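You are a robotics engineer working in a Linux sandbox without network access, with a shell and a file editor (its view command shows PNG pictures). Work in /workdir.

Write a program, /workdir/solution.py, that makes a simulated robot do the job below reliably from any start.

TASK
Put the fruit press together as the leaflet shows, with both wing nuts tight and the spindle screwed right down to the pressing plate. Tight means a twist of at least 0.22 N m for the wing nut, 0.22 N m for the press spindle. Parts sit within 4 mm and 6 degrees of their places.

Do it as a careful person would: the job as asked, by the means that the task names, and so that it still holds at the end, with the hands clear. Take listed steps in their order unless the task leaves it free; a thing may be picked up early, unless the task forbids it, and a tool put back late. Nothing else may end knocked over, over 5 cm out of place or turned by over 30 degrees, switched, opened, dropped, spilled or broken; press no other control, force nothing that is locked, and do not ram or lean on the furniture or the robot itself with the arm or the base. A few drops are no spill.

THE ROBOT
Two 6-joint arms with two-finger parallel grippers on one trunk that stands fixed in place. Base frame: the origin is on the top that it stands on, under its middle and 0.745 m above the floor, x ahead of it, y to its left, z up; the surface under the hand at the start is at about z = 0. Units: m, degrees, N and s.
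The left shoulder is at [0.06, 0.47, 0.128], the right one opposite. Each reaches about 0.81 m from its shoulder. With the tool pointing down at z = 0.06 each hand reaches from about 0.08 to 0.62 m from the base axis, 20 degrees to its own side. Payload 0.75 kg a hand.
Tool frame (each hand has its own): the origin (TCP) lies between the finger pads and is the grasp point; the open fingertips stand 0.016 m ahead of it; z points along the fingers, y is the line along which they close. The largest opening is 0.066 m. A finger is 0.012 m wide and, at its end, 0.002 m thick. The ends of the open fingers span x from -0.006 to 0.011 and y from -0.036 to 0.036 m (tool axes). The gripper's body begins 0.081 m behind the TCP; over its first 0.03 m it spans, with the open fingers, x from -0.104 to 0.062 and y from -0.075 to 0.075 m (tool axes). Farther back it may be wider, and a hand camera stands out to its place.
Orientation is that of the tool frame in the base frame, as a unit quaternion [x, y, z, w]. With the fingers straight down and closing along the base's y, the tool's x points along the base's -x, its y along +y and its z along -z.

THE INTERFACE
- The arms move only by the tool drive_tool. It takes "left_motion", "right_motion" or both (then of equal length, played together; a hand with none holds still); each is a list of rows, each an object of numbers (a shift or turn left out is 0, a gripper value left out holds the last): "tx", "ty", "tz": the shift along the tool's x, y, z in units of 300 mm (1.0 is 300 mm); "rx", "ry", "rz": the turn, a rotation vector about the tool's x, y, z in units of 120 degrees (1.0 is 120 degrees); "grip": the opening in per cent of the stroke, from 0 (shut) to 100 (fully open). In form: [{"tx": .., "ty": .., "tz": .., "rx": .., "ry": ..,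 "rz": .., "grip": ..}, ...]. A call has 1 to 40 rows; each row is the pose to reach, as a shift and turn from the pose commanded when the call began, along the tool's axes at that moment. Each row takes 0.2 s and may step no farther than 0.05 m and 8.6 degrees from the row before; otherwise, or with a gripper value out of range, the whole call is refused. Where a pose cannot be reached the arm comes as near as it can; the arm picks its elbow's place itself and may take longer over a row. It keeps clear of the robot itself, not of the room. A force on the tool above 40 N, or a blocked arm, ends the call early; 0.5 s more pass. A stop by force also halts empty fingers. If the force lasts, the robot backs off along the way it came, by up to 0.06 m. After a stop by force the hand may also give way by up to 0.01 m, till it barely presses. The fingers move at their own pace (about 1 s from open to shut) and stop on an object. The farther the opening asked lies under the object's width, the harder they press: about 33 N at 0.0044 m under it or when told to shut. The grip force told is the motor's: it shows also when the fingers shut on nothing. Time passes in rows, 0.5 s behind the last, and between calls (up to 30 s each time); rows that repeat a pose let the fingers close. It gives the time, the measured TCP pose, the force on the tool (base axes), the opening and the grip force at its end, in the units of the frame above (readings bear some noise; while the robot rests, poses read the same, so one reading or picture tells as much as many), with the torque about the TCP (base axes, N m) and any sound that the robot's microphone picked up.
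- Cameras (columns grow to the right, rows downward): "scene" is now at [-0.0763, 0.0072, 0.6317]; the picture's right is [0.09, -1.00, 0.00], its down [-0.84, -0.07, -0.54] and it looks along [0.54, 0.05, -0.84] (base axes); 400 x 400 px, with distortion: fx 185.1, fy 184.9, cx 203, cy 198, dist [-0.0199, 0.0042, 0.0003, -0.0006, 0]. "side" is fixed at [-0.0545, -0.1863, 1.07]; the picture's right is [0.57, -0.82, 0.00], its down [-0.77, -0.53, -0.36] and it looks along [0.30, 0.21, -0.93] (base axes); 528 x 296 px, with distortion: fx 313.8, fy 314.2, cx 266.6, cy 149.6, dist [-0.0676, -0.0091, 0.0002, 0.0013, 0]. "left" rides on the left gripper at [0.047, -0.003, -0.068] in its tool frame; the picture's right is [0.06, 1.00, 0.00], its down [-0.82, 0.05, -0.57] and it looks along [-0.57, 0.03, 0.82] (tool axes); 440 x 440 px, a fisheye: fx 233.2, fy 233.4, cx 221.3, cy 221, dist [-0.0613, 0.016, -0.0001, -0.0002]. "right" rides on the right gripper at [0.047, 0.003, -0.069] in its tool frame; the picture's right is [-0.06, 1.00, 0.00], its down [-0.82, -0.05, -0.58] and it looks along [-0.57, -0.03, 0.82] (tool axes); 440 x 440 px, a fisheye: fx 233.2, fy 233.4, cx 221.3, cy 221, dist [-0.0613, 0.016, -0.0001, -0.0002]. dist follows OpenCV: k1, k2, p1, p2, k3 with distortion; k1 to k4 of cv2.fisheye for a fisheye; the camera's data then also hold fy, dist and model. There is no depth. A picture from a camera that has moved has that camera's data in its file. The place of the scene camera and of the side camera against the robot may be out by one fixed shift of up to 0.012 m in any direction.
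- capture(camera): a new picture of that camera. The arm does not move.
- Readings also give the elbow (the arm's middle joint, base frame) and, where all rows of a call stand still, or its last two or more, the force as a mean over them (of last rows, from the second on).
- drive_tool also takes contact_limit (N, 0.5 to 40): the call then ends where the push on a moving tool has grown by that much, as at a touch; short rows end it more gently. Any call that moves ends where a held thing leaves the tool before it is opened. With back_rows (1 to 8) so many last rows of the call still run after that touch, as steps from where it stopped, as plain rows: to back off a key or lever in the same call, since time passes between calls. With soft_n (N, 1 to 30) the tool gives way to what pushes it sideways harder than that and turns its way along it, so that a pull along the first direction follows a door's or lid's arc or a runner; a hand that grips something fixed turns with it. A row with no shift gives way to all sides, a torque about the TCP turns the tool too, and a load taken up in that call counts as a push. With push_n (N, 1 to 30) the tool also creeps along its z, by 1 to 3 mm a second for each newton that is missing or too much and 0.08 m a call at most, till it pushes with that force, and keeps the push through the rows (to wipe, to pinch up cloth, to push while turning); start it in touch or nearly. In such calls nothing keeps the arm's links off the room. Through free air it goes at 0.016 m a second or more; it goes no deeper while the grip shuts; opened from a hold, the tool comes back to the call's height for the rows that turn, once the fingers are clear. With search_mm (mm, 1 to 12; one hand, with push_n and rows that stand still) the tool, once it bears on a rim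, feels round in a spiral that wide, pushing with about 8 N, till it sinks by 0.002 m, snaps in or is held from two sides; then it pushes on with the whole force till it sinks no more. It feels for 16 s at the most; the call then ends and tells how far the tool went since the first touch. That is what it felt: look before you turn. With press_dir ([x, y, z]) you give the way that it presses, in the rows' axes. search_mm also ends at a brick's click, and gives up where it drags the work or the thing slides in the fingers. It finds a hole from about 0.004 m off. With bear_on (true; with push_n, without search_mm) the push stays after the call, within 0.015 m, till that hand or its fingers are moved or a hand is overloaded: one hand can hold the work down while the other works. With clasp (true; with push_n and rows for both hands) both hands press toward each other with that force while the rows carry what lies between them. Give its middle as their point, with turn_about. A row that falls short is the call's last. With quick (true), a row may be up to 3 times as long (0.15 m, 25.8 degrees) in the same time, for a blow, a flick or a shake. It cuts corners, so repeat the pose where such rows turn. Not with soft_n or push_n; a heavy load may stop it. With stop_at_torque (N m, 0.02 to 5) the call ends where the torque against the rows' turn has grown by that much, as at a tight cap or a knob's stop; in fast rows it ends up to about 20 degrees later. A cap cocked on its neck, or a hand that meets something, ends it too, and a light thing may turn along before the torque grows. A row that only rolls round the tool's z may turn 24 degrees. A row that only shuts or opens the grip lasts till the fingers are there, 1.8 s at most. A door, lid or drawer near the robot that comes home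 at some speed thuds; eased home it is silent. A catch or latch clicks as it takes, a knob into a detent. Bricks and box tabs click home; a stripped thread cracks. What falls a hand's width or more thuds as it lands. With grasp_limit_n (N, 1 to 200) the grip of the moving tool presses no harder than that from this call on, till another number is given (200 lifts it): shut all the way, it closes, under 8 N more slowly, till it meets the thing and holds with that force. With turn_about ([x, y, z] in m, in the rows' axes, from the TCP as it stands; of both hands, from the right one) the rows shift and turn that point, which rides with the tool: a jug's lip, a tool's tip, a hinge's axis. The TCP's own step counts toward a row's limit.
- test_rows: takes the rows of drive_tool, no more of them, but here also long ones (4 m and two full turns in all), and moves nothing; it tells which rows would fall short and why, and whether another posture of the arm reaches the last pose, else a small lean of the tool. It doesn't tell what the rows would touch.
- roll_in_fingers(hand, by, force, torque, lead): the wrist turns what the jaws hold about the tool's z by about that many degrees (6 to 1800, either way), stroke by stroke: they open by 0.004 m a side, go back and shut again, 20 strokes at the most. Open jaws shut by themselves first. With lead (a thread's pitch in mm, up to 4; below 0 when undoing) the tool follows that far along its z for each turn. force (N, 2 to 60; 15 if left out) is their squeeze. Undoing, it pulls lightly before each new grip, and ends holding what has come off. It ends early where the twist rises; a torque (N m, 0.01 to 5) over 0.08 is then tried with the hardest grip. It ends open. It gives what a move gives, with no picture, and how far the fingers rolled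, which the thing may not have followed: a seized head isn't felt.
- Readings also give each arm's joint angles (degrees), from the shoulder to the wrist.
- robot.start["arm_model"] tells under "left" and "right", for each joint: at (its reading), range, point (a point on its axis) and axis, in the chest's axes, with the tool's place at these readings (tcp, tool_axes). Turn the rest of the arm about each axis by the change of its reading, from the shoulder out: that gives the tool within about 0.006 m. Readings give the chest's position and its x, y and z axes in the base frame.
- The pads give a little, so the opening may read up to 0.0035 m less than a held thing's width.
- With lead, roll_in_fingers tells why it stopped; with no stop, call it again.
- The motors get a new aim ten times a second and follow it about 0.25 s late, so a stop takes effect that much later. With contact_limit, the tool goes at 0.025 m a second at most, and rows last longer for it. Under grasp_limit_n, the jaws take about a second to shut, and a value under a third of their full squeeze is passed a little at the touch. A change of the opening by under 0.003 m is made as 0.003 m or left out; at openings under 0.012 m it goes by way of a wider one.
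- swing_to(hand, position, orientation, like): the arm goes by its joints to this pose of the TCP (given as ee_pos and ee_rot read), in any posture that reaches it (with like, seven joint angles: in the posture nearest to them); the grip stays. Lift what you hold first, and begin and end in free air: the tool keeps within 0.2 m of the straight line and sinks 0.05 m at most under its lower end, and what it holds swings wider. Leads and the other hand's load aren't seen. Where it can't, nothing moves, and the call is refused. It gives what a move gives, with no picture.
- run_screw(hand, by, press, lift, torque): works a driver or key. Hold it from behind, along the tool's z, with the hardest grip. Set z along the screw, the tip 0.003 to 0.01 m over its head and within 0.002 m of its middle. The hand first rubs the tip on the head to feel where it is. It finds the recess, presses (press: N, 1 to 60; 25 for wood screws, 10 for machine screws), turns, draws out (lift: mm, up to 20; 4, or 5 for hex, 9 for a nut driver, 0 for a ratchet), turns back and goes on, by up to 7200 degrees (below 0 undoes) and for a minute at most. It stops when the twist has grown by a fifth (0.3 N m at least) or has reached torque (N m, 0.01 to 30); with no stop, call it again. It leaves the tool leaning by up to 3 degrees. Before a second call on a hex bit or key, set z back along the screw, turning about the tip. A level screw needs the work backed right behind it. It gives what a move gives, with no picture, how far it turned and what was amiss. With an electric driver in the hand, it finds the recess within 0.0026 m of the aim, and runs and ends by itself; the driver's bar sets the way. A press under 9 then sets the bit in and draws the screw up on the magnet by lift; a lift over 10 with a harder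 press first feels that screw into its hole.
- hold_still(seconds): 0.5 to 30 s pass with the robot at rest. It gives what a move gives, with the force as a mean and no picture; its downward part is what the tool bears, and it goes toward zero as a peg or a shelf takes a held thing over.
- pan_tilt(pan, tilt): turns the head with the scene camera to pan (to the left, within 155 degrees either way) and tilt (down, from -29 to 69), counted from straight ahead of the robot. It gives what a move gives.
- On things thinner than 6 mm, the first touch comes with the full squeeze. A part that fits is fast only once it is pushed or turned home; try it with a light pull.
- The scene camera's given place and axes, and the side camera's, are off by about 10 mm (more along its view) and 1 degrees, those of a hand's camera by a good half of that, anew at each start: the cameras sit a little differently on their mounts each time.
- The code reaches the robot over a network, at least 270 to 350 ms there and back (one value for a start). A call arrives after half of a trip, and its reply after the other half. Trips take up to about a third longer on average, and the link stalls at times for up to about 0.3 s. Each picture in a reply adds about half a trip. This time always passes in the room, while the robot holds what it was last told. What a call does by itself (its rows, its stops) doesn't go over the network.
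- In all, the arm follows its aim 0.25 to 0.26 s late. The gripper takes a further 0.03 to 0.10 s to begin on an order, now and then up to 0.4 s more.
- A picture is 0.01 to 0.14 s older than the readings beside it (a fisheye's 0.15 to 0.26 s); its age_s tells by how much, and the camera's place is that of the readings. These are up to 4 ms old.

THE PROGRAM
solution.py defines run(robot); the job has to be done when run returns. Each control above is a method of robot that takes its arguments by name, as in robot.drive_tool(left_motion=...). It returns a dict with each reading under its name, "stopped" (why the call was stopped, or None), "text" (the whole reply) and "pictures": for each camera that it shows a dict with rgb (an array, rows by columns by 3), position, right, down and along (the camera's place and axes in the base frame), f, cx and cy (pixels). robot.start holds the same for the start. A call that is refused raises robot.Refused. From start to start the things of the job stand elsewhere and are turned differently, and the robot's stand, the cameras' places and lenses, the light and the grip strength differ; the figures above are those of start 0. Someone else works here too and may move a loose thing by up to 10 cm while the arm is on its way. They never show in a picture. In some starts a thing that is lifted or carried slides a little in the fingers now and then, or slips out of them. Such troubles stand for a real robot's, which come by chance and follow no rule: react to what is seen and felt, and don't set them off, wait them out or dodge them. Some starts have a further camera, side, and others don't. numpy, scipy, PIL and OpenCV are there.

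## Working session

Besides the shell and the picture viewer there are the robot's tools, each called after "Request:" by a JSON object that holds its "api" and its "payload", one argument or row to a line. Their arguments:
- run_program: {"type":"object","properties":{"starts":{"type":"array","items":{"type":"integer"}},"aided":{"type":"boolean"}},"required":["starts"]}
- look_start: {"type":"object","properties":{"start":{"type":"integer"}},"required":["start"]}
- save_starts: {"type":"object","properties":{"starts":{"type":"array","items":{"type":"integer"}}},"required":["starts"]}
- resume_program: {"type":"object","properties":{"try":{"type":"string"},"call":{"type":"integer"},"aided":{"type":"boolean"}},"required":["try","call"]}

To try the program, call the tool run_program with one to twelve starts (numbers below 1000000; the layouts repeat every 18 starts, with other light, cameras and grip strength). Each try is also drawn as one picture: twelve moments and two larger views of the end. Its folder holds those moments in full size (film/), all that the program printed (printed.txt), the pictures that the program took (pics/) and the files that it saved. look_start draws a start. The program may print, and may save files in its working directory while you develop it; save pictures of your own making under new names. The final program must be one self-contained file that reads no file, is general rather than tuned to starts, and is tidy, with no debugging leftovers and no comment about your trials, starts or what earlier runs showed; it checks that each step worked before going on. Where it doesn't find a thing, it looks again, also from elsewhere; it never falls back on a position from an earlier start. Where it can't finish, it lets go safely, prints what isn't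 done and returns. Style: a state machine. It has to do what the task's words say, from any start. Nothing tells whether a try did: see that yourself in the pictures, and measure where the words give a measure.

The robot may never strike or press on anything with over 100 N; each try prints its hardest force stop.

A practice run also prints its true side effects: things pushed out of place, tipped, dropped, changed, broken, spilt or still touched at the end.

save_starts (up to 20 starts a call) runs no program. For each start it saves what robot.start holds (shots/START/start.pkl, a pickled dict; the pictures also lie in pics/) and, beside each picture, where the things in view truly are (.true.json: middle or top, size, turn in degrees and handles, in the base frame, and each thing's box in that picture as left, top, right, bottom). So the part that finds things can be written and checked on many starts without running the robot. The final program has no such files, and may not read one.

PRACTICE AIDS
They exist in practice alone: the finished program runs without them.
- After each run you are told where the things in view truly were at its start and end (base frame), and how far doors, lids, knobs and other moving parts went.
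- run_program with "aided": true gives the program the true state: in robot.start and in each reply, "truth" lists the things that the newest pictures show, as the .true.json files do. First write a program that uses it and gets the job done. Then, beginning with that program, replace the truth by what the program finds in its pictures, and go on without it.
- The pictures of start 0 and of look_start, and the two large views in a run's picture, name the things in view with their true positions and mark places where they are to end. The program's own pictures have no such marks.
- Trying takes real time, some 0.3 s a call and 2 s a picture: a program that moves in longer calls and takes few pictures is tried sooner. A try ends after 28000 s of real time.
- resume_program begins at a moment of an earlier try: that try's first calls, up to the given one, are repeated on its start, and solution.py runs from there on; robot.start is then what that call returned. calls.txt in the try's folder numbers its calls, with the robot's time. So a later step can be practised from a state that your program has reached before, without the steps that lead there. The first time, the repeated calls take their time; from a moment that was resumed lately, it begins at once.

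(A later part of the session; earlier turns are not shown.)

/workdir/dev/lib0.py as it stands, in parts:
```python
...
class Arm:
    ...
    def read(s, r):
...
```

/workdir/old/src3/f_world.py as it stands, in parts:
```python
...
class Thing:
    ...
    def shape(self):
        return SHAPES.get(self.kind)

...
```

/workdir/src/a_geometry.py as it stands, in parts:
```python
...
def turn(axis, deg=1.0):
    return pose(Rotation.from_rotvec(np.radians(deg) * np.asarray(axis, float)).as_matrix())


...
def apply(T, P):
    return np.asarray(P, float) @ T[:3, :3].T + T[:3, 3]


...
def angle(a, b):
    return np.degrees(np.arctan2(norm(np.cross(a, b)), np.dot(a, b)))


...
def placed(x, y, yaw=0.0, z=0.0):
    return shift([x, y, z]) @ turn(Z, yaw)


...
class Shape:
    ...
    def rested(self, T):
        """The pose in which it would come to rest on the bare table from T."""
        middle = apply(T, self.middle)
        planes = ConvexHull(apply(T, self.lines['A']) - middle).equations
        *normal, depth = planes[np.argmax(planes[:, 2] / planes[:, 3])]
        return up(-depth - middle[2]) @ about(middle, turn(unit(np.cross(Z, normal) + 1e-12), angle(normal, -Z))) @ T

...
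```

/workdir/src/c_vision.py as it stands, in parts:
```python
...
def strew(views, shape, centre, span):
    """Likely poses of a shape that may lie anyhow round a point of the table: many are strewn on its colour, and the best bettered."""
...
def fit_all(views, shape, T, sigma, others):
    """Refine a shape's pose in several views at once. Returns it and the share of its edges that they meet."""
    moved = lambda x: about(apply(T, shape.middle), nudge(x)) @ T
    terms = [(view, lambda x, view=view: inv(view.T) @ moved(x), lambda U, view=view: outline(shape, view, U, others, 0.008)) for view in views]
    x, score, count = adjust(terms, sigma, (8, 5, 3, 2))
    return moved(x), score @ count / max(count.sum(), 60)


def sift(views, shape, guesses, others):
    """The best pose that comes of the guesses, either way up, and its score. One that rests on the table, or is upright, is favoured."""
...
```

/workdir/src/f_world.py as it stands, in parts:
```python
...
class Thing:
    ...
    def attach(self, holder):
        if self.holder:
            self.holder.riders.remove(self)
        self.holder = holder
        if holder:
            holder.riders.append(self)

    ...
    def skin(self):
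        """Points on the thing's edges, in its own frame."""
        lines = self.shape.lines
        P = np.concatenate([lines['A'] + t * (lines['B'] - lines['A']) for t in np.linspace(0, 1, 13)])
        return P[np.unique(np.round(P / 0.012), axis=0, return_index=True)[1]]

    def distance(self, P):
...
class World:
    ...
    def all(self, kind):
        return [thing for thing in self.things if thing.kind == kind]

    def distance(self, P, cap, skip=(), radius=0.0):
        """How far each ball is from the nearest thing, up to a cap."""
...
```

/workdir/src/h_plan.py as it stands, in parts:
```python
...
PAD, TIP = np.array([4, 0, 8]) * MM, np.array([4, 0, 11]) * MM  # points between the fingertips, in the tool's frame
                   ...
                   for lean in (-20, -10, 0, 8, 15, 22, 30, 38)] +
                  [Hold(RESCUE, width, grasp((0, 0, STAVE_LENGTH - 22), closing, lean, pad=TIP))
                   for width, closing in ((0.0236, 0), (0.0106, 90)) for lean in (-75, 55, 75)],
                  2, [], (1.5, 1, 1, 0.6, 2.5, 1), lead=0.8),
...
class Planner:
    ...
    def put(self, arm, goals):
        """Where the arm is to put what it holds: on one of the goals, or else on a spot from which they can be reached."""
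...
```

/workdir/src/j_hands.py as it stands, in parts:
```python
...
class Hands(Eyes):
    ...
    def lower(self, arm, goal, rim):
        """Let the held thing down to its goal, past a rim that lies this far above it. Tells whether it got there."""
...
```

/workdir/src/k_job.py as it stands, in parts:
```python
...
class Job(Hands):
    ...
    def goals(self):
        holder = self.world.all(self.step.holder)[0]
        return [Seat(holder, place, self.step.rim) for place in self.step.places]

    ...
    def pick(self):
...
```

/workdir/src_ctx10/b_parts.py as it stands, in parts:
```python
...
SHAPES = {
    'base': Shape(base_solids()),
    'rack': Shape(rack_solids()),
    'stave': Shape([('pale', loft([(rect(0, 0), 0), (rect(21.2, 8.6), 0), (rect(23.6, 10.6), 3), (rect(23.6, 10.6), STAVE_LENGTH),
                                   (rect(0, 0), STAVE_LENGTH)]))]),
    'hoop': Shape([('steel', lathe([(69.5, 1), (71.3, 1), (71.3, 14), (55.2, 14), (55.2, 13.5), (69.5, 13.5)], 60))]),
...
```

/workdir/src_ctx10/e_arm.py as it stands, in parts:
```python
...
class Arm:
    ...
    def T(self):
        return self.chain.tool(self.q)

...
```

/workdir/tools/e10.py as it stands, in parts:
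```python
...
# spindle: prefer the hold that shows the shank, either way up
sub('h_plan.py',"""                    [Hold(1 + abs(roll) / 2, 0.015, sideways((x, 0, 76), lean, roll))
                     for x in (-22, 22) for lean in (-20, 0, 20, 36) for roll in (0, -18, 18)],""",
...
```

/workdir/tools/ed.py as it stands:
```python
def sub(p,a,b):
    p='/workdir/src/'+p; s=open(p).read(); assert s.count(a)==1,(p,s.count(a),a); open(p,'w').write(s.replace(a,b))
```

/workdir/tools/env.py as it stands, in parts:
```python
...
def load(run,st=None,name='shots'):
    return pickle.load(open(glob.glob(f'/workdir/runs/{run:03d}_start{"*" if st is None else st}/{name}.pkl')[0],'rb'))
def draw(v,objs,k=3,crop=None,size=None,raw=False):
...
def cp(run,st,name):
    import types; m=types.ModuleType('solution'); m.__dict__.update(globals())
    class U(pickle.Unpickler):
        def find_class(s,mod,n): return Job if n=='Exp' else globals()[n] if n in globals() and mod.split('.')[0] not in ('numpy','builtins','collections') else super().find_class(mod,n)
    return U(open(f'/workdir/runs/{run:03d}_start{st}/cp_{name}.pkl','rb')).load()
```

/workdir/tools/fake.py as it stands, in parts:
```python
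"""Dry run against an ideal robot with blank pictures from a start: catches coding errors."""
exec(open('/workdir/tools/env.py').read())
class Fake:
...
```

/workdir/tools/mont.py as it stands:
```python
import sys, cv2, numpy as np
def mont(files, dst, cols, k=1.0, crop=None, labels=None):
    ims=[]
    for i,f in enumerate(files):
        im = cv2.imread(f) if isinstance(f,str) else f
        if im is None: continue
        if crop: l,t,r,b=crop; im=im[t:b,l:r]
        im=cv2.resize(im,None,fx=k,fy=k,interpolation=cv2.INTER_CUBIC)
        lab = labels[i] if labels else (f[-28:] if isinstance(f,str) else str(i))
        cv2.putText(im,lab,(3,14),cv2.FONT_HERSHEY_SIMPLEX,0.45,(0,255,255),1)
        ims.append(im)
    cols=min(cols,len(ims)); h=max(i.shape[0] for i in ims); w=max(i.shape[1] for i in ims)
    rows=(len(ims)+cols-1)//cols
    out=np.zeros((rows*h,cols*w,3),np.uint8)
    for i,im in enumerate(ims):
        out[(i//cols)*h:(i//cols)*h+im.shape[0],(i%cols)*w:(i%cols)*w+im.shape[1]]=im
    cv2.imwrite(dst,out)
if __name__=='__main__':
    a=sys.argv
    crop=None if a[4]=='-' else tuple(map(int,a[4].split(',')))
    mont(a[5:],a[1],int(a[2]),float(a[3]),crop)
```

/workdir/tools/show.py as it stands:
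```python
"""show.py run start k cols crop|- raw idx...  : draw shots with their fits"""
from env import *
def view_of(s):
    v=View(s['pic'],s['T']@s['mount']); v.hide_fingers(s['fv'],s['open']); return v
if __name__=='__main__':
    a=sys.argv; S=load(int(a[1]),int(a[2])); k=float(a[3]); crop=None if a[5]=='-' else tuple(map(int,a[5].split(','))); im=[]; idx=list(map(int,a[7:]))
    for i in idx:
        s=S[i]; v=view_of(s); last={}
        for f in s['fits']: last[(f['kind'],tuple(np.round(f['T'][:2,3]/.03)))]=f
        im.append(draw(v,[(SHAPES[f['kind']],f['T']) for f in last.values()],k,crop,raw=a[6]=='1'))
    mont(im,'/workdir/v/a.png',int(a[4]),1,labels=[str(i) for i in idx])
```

View /workdir/v/a.png

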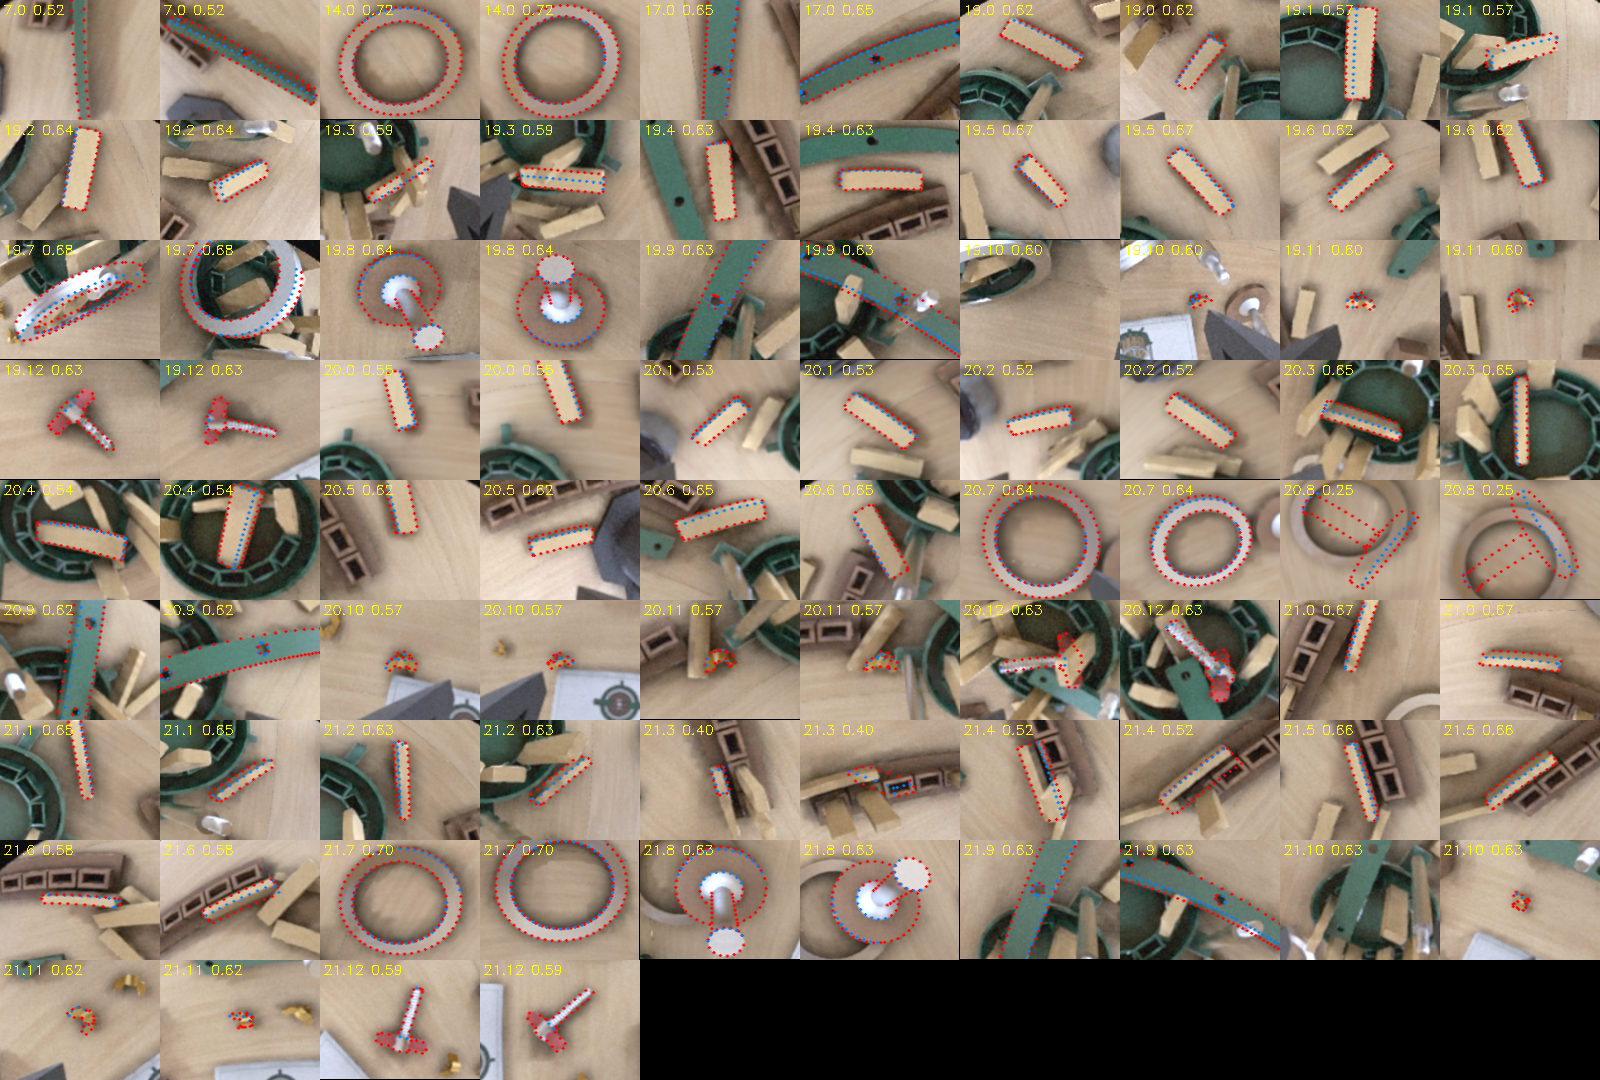

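```bash
cd /workdir/tools; cat > dr4.py <<'EOF'
from show import *
S=load(16,7); sc=load(16,7,'scenes')[0]; V=[view_of(S[i]) for i in sc['shots']]; shape=SHAPES['beam']
print([t for t in sc['truth'] if 'beam' in str(t).lower()])
P=strew(V,shape,sc['at'][:2],.2); T,s=sift(V,shape,P,[])
print(s,apply(T,shape.middle)*1e3,angle(T[:3,2],Z))
R=shape.rested(T); U,s=fit_all(V,shape,R,(3,3,1,.3,.3,3),[]); print(s,apply(U,shape.middle)*1e3,angle(U[:3,2],Z))
mont([draw(v,[(shape,W)],2,size=(240,200)) for W in (T,U) for v in V],'/workdir/v/a.png',3,1)
EOF
python dr4.py
cat > pl9.py <<'EOF'
exec(open('/workdir/tools/env.py').read())
import types,time
def _mod():
    for n in ('solution','__main__','program','prog'):
        m=sys.modules.get(n) or types.ModuleType(n); m.__dict__.update({k:v for k,v in globals().items() if not k.startswith('__')}); sys.modules[n]=m
import pickletools
class U(pickle.Unpickler):
    def find_class(s,m,n): return globals()[n] if n in globals() and not m.startswith(('numpy','builtins','copyreg')) else super().find_class(m,n)
rng=np.random.default_rng(0)
for st in (48,49,50,51):
  for cp,kind,rest in (('pressing_plate','plate',turn(X,110)),('beam','beam',turn(X,88)),('stave_4','stave',turn(X,88)),('stave_9','stave',turn(Y,88))):
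    for rep in range(2):
        job=U(open(f'/workdir/runs/020_start{st}/cp_{cp}.pkl','rb')).load()
        for t in job.world.things: t.fallen=False; t.shape=SHAPES.get(t.kind)
        th=[t for t in job.world.all(kind) if all(t is not s.thing for s in job.steps)][0]; th.attach(None)
        m=th.middle
        for _ in range(200):
            th.T=th.shape.rested(placed(*(m[:2]+rng.uniform(-.08,.08,2)),rng.uniform(0,360),.1)@rest)
            if job.world.distance(apply(th.T,th.skin()),.1,[th]).min()>.012: break
        th.fallen=True; t0=time.time(); print(st,end=' ')
        try:
            th,hold=job.planner.pick([th],job.goals(),0)
            arm=hold.arm; arm.held,arm.grasp,arm.width=th,hold.T,hold.width
            seat=job.planner.put(arm,job.goals())
        except Setback as e: print('   ',e)
EOF
python pl9.py 2>&1 | cut -c1-135
```

```text
[{'name': 'press beam', 'centre': [0.271, -0.38, 0.022], 'size': [0.238, 0.03, 0.012], 'yaw': 109.0, 'tilt': 79, 'foot_top_z': [0.0, 0.043]}]
0.5164763359038882 [ 266.92 -380.26   20.21] 74.30669605166437
0.36870759440069717 [ 266.13 -379.71   14.84] 89.98156415573487
48 PICK plate [575.22 242.69  32.77] cost 44.0 detours True left hold 30.0 lean 80 [ 43.08  46.35  77.45 -71.09  67.31  -1.79]
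PUT plate cost 14.0 spot [380. 300.   2.] [ 57.82  35.33 106.02 -61.78  98.71 146.03]
48 PICK plate [435.12 335.62  32.77] cost 44.0 detours True left hold 30.0 lean 65 [ 42.06  25.62 106.02 -46.9   70.77 -55.85]
PUT plate cost 14.0 spot [140.  90.   2.] [  49.89   23.64  114.54   65.83   77.95 -137.83]
48 PICK beam [ 357.42 -434.14   14.7 ] cost 1000.0 detours True right hold 30.0 lean 90 [  7.61   2.33 127.95   0.    49.72 -75.06]
PUT beam cost 1000.0 spot [ 135.4  -150.     13.14] [ 100.63   12.5   126.09  -46.69   60.25 -138.48]
48 PICK beam [ 313.75 -389.66   14.7 ] cost 1000.0 detours True right hold 30.0 lean 90 [ 18.16  -2.83 134.43   0.    48.4  -43.75]
PUT beam cost 1000.0 spot [ 135.4  -150.     13.14] [ 100.63   12.5   126.09  -46.69   60.25 -138.48]
48 PICK stave [ 230.89 -511.78    5.3 ] cost inf detours True left hold 6.4 lean -20 [93.75   nan   nan   nan   nan   nan]
    no way to take the stave
48 PICK stave [ 304.39 -533.94    5.3 ] cost inf detours True left hold 6.4 lean -20 [67.58   nan   nan   nan   nan   nan]
    no way to take the stave
48 PICK stave [ 309.89 -550.97   11.8 ] cost 52.848 detours True right hold 30.0 lean 75 [-25.25  10.32 121.04   6.66  62.62  19.64]
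PUT stave cost 18.262 spot [ 207.48 -455.49   10.47] [ -54.94    9.05  146.69   38.11   94.14 -164.7 ]
48 PICK stave [ 258.46 -526.75   11.8 ] cost 58.073 detours True right hold 30.0 lean -75 [-13.41   1.53 132.89  -2.05  60.49 174.33]
PUT stave cost 24.702 spot [ 207.48 -455.49   10.47] [-55.26  11.11 146.43  37.73  92.8   14.09]
49 PICK plate [388.25 362.89  32.77] cost 44.0 detours True left hold 30.0 lean 80 [ 41.69  11.06 126.56 -49.05  56.89 -93.03]
PUT plate cost 14.0 spot [470. 240.   2.] [   5.96   50.04   74.71   67.57  103.33 -129.54]
49 PICK plate [428.44 459.12  32.77] cost 44.0 detours True left hold 30.0 lean 80 [ 7.44 32.4  85.84 -9.78 90.89 -8.79]
PUT plate cost 14.0 spot [470. 240.   2.] [   5.96   50.04   74.71   67.57  103.33 -129.54]
49 PICK beam [441.52   8.78  14.7 ] cost 1000.0 detours True right hold 30.0 lean 90 [ 43.54  41.82  71.41  35.42  45.13 -64.98]
PUT beam cost 1000.0 spot [ 286.02 -387.7    13.14] [  51.74   15.57  129.87  -37.91   77.13 -151.38]
49 PICK beam [503.8    8.28  14.7 ] cost 1000.0 detours True left hold 30.0 lean -90 [ 39.79  45.74  63.98  29.85  43.86 -52.86]
PUT beam cost 1000.0 spot [384.6  300.    13.14] [  6.48  32.27  98.5   40.09  86.35 -86.59]
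49 PICK stave [  58.96 -281.68    5.3 ] cost inf detours True left hold 6.4 lean -20 [102.36    nan    nan    nan    nan    nan]
    no way to take the stave
49 PICK stave [ 250.57 -338.04    5.3 ] cost inf detours True left hold 6.4 lean -20 [60.41   nan   nan   nan   nan   nan]
    no way to take the stave
49 PICK stave [ 133.25 -247.04   11.8 ] cost inf detours True left hold 6.4 lean -20 [ 77.47  72.24  66.57 158.78  71.42  14.69]
    no way to take the stave
49 PICK stave [ 256.45 -359.59   11.8 ] cost 48.69 detours True right hold 30.0 lean 55 [ 14.84  17.45 118.13  12.79  77.69  15.67]
PUT stave cost 18.118 spot [224.53 240.87  12.15] [ 75.29  49.83  53.08  15.49  22.97 -18.75]
50 PICK plate [537.08 444.01  32.77] cost 44.0 detours True left hold 30.0 lean 80 [  20.59   24.52  107.76  -61.45   50.44 -113.86]
PUT plate cost 14.0 spot [440. 210.   2.] [   9.83   45.91   83.39   69.29   98.8  -132.68]
50 PICK plate [540.33 406.25  32.77] cost 44.0 detours True left hold 30.0 lean 65 [ 25.23  25.69 105.88 -61.45  49.88 -73.06]
PUT plate cost 14.0 spot [380. 300.   2.] [  -2.96   16.82  127.12   72.43   71.69 -141.75]
50 PICK beam [ 347.46 -271.9    14.7 ] cost 1000.0 detours True right hold 30.0 lean 90 [ 35.15  10.24 116.93   0.    52.83 -61.21]
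PUT beam cost 1000.139 spot [ 324.6  -300.     13.14] [ 23.55  28.53  98.36  14.88  90.65 -71.37]
50 PICK beam [ 386.16 -230.74   14.7 ] cost 1000.0 detours True right hold 30.0 lean -90 [ 36.05  19.16 103.17   0.    57.67  21.58]
PUT beam cost 1000.346 spot [ 324.6  -300.     13.14] [ 22.57  28.07  99.21  14.29  90.48 107.79]
50 PICK stave [ 145.25 -217.55    5.3 ] cost inf detours True left hold 6.4 lean -20 [  98.35   62.7    71.02 -118.77   63.29   50.69]
    no way to take the stave
50 PICK stave [ 123.85 -317.45    5.3 ] cost inf detours True left hold 6.4 lean -20 [99.83   nan   nan   nan   nan   nan]
    no way to take the stave
50 PICK stave [ 149.17 -270.63   11.8 ] cost 63.34 detours True right hold 30.0 lean -75 [ 63.38 -25.01 159.09   3.63  31.08 -10.13]
PUT stave cost 29.566 spot [ 216.29 -280.02   11.85] [ -5.68   0.86 165.49  86.88  75.3   14.1 ]
50 PICK stave [ 152.34 -316.61   11.8 ] cost 67.783 detours True right hold 30.0 lean -75 [ 46.04 -34.32 164.36  12.81  37.81 -41.  ]
PUT stave cost 29.566 spot [ 216.29 -280.02   11.85] [ -5.68   0.86 165.49  86.88  75.3   14.1 ]
51 PICK plate [628.73 369.31  32.77] cost inf detours True left hold 1.2 lean 15 [8.39  nan  nan  nan  nan  nan]
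    no way to take the plate
51 PICK plate [478.95 277.62  32.77] cost 44.0 detours True left hold 30.0 lean 65 [ 44.73  40.75  81.36 -47.89  83.95 -22.27]
PUT plate cost 14.0 spot [140. 120.   2.] [106.93  22.48 116.7  -61.23  81.53 140.79]
51 PICK beam [ 375.68 -268.54   14.7 ] cost 1000.0 detours True right hold 30.0 lean 90 [ 32.9   14.38 110.7    0.    54.92 -35.95]
PUT beam cost 1000.0 spot [135.4  -90.    13.14] [  98.96   20.62  112.43  -45.31   63.27 -143.92]
51 PICK beam [ 325.98 -356.71   14.7 ] cost 1000.0 detours True right hold 30.0 lean 90 [ 23.84   0.63 130.15   0.    49.22 -76.08]
PUT beam cost 1000.0 spot [135.4  -90.    13.14] [  98.96   20.62  112.43  -45.31   63.27 -143.92]
51 PICK stave [ 178.2  -358.11    5.3 ] cost inf detours True left hold 6.4 lean -20 [94.56   nan   nan   nan   nan   nan]
    no way to take the stave
51 PICK stave [ 179.63 -389.22    5.3 ] cost inf detours True left hold 6.4 lean -20 [90.23   nan   nan   nan   nan   nan]
    no way to take the stave
51 PICK stave [ 175.6  -322.37   11.8 ] cost 50.461 detours True right hold 30.0 lean 75 [ 30.63 -28.99 162.09  19.25  39.61 111.59]
PUT stave cost 15.937 spot [ 250.42 -368.06   12.87] [ -26.43    7.92  147.46   57.22   87.91 -158.58]
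51 PICK stave [ 146.1  -295.31   11.8 ] cost 56.622 detours True right hold 30.0 lean -75 [ 63.88 -31.6  163.    -0.14  33.6    0.41]
PUT stave cost 21.873 spot [ 250.42 -368.06   12.87] [-26.89   9.95 147.34  56.87  87.03  19.72]
```

View /workdir/v/a.png

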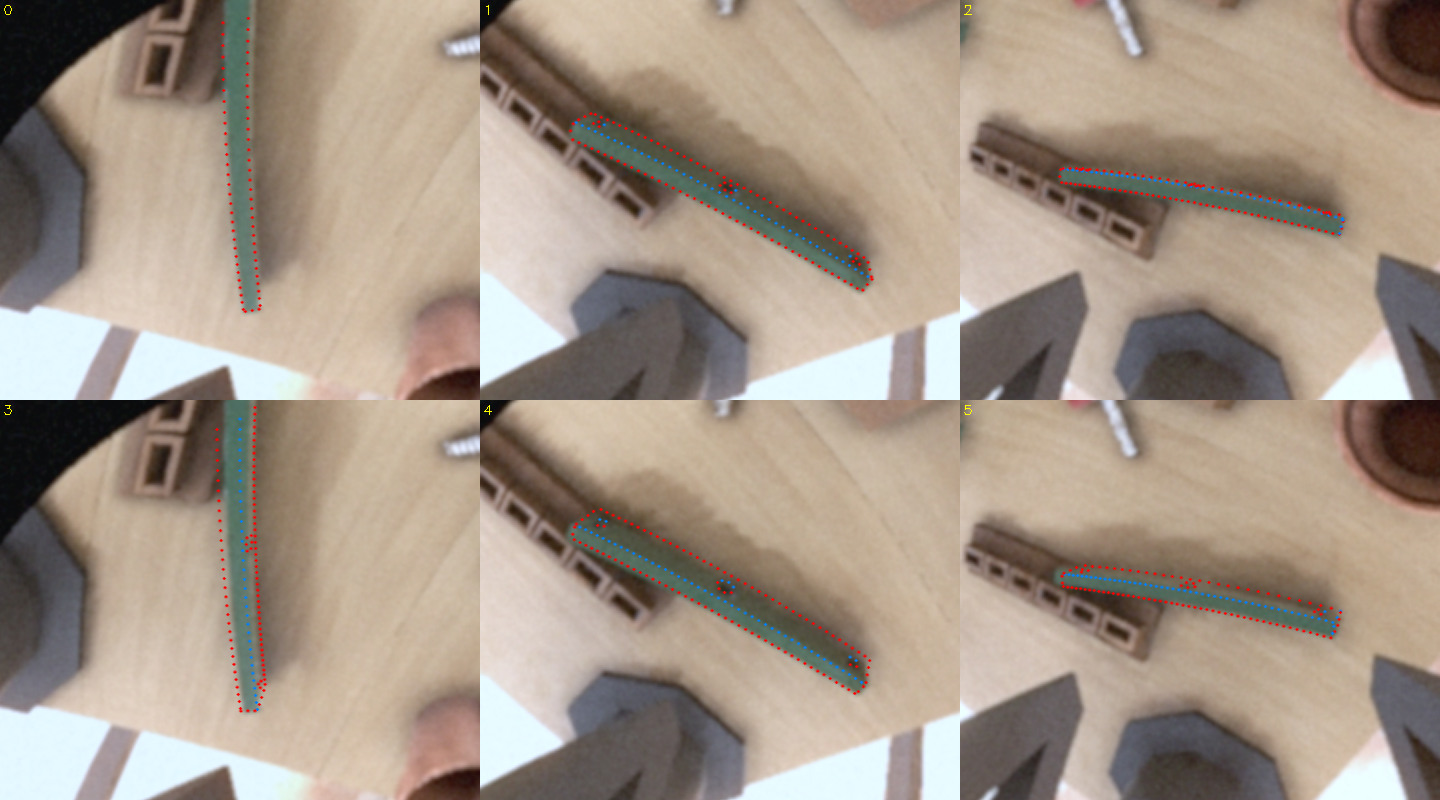

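```bash
cd /workdir; python - <<'EOF'
import sys; sys.path.insert(0,'/workdir/tools')
from ed import sub
sub('h_plan.py',"closing, lean, pad=TIP))\n                   for width","closing, lean, pad=TIP + 0.003 * Z))\n                   for width")
EOF
cd tools; python pl9.py 2>&1 | grep -A1 "PICK stave" | grep -c "no way"; cd ..; python tools/dryx.py x7 100; grep -c . v/dryx.txt; grep "SETBACK\|DROP\|GAVE\|Trace" v/dryx.txt | head; python tools/build.py x7
```

```text
2
281 341.3999999999892
320
DROP hoop mode 1 False [407.11 106.65 253.33] call 226
SETBACK hoop place dropped on purpose
DROP plate mode 2 True [ 508.3  -141.8   181.08] call 246
SETBACK pressing plate place dropped on purpose
DROP beam mode 0 False [ 396.2  -284.55  156.76] call 268
SETBACK beam place dropped on purpose
2034 lines
```

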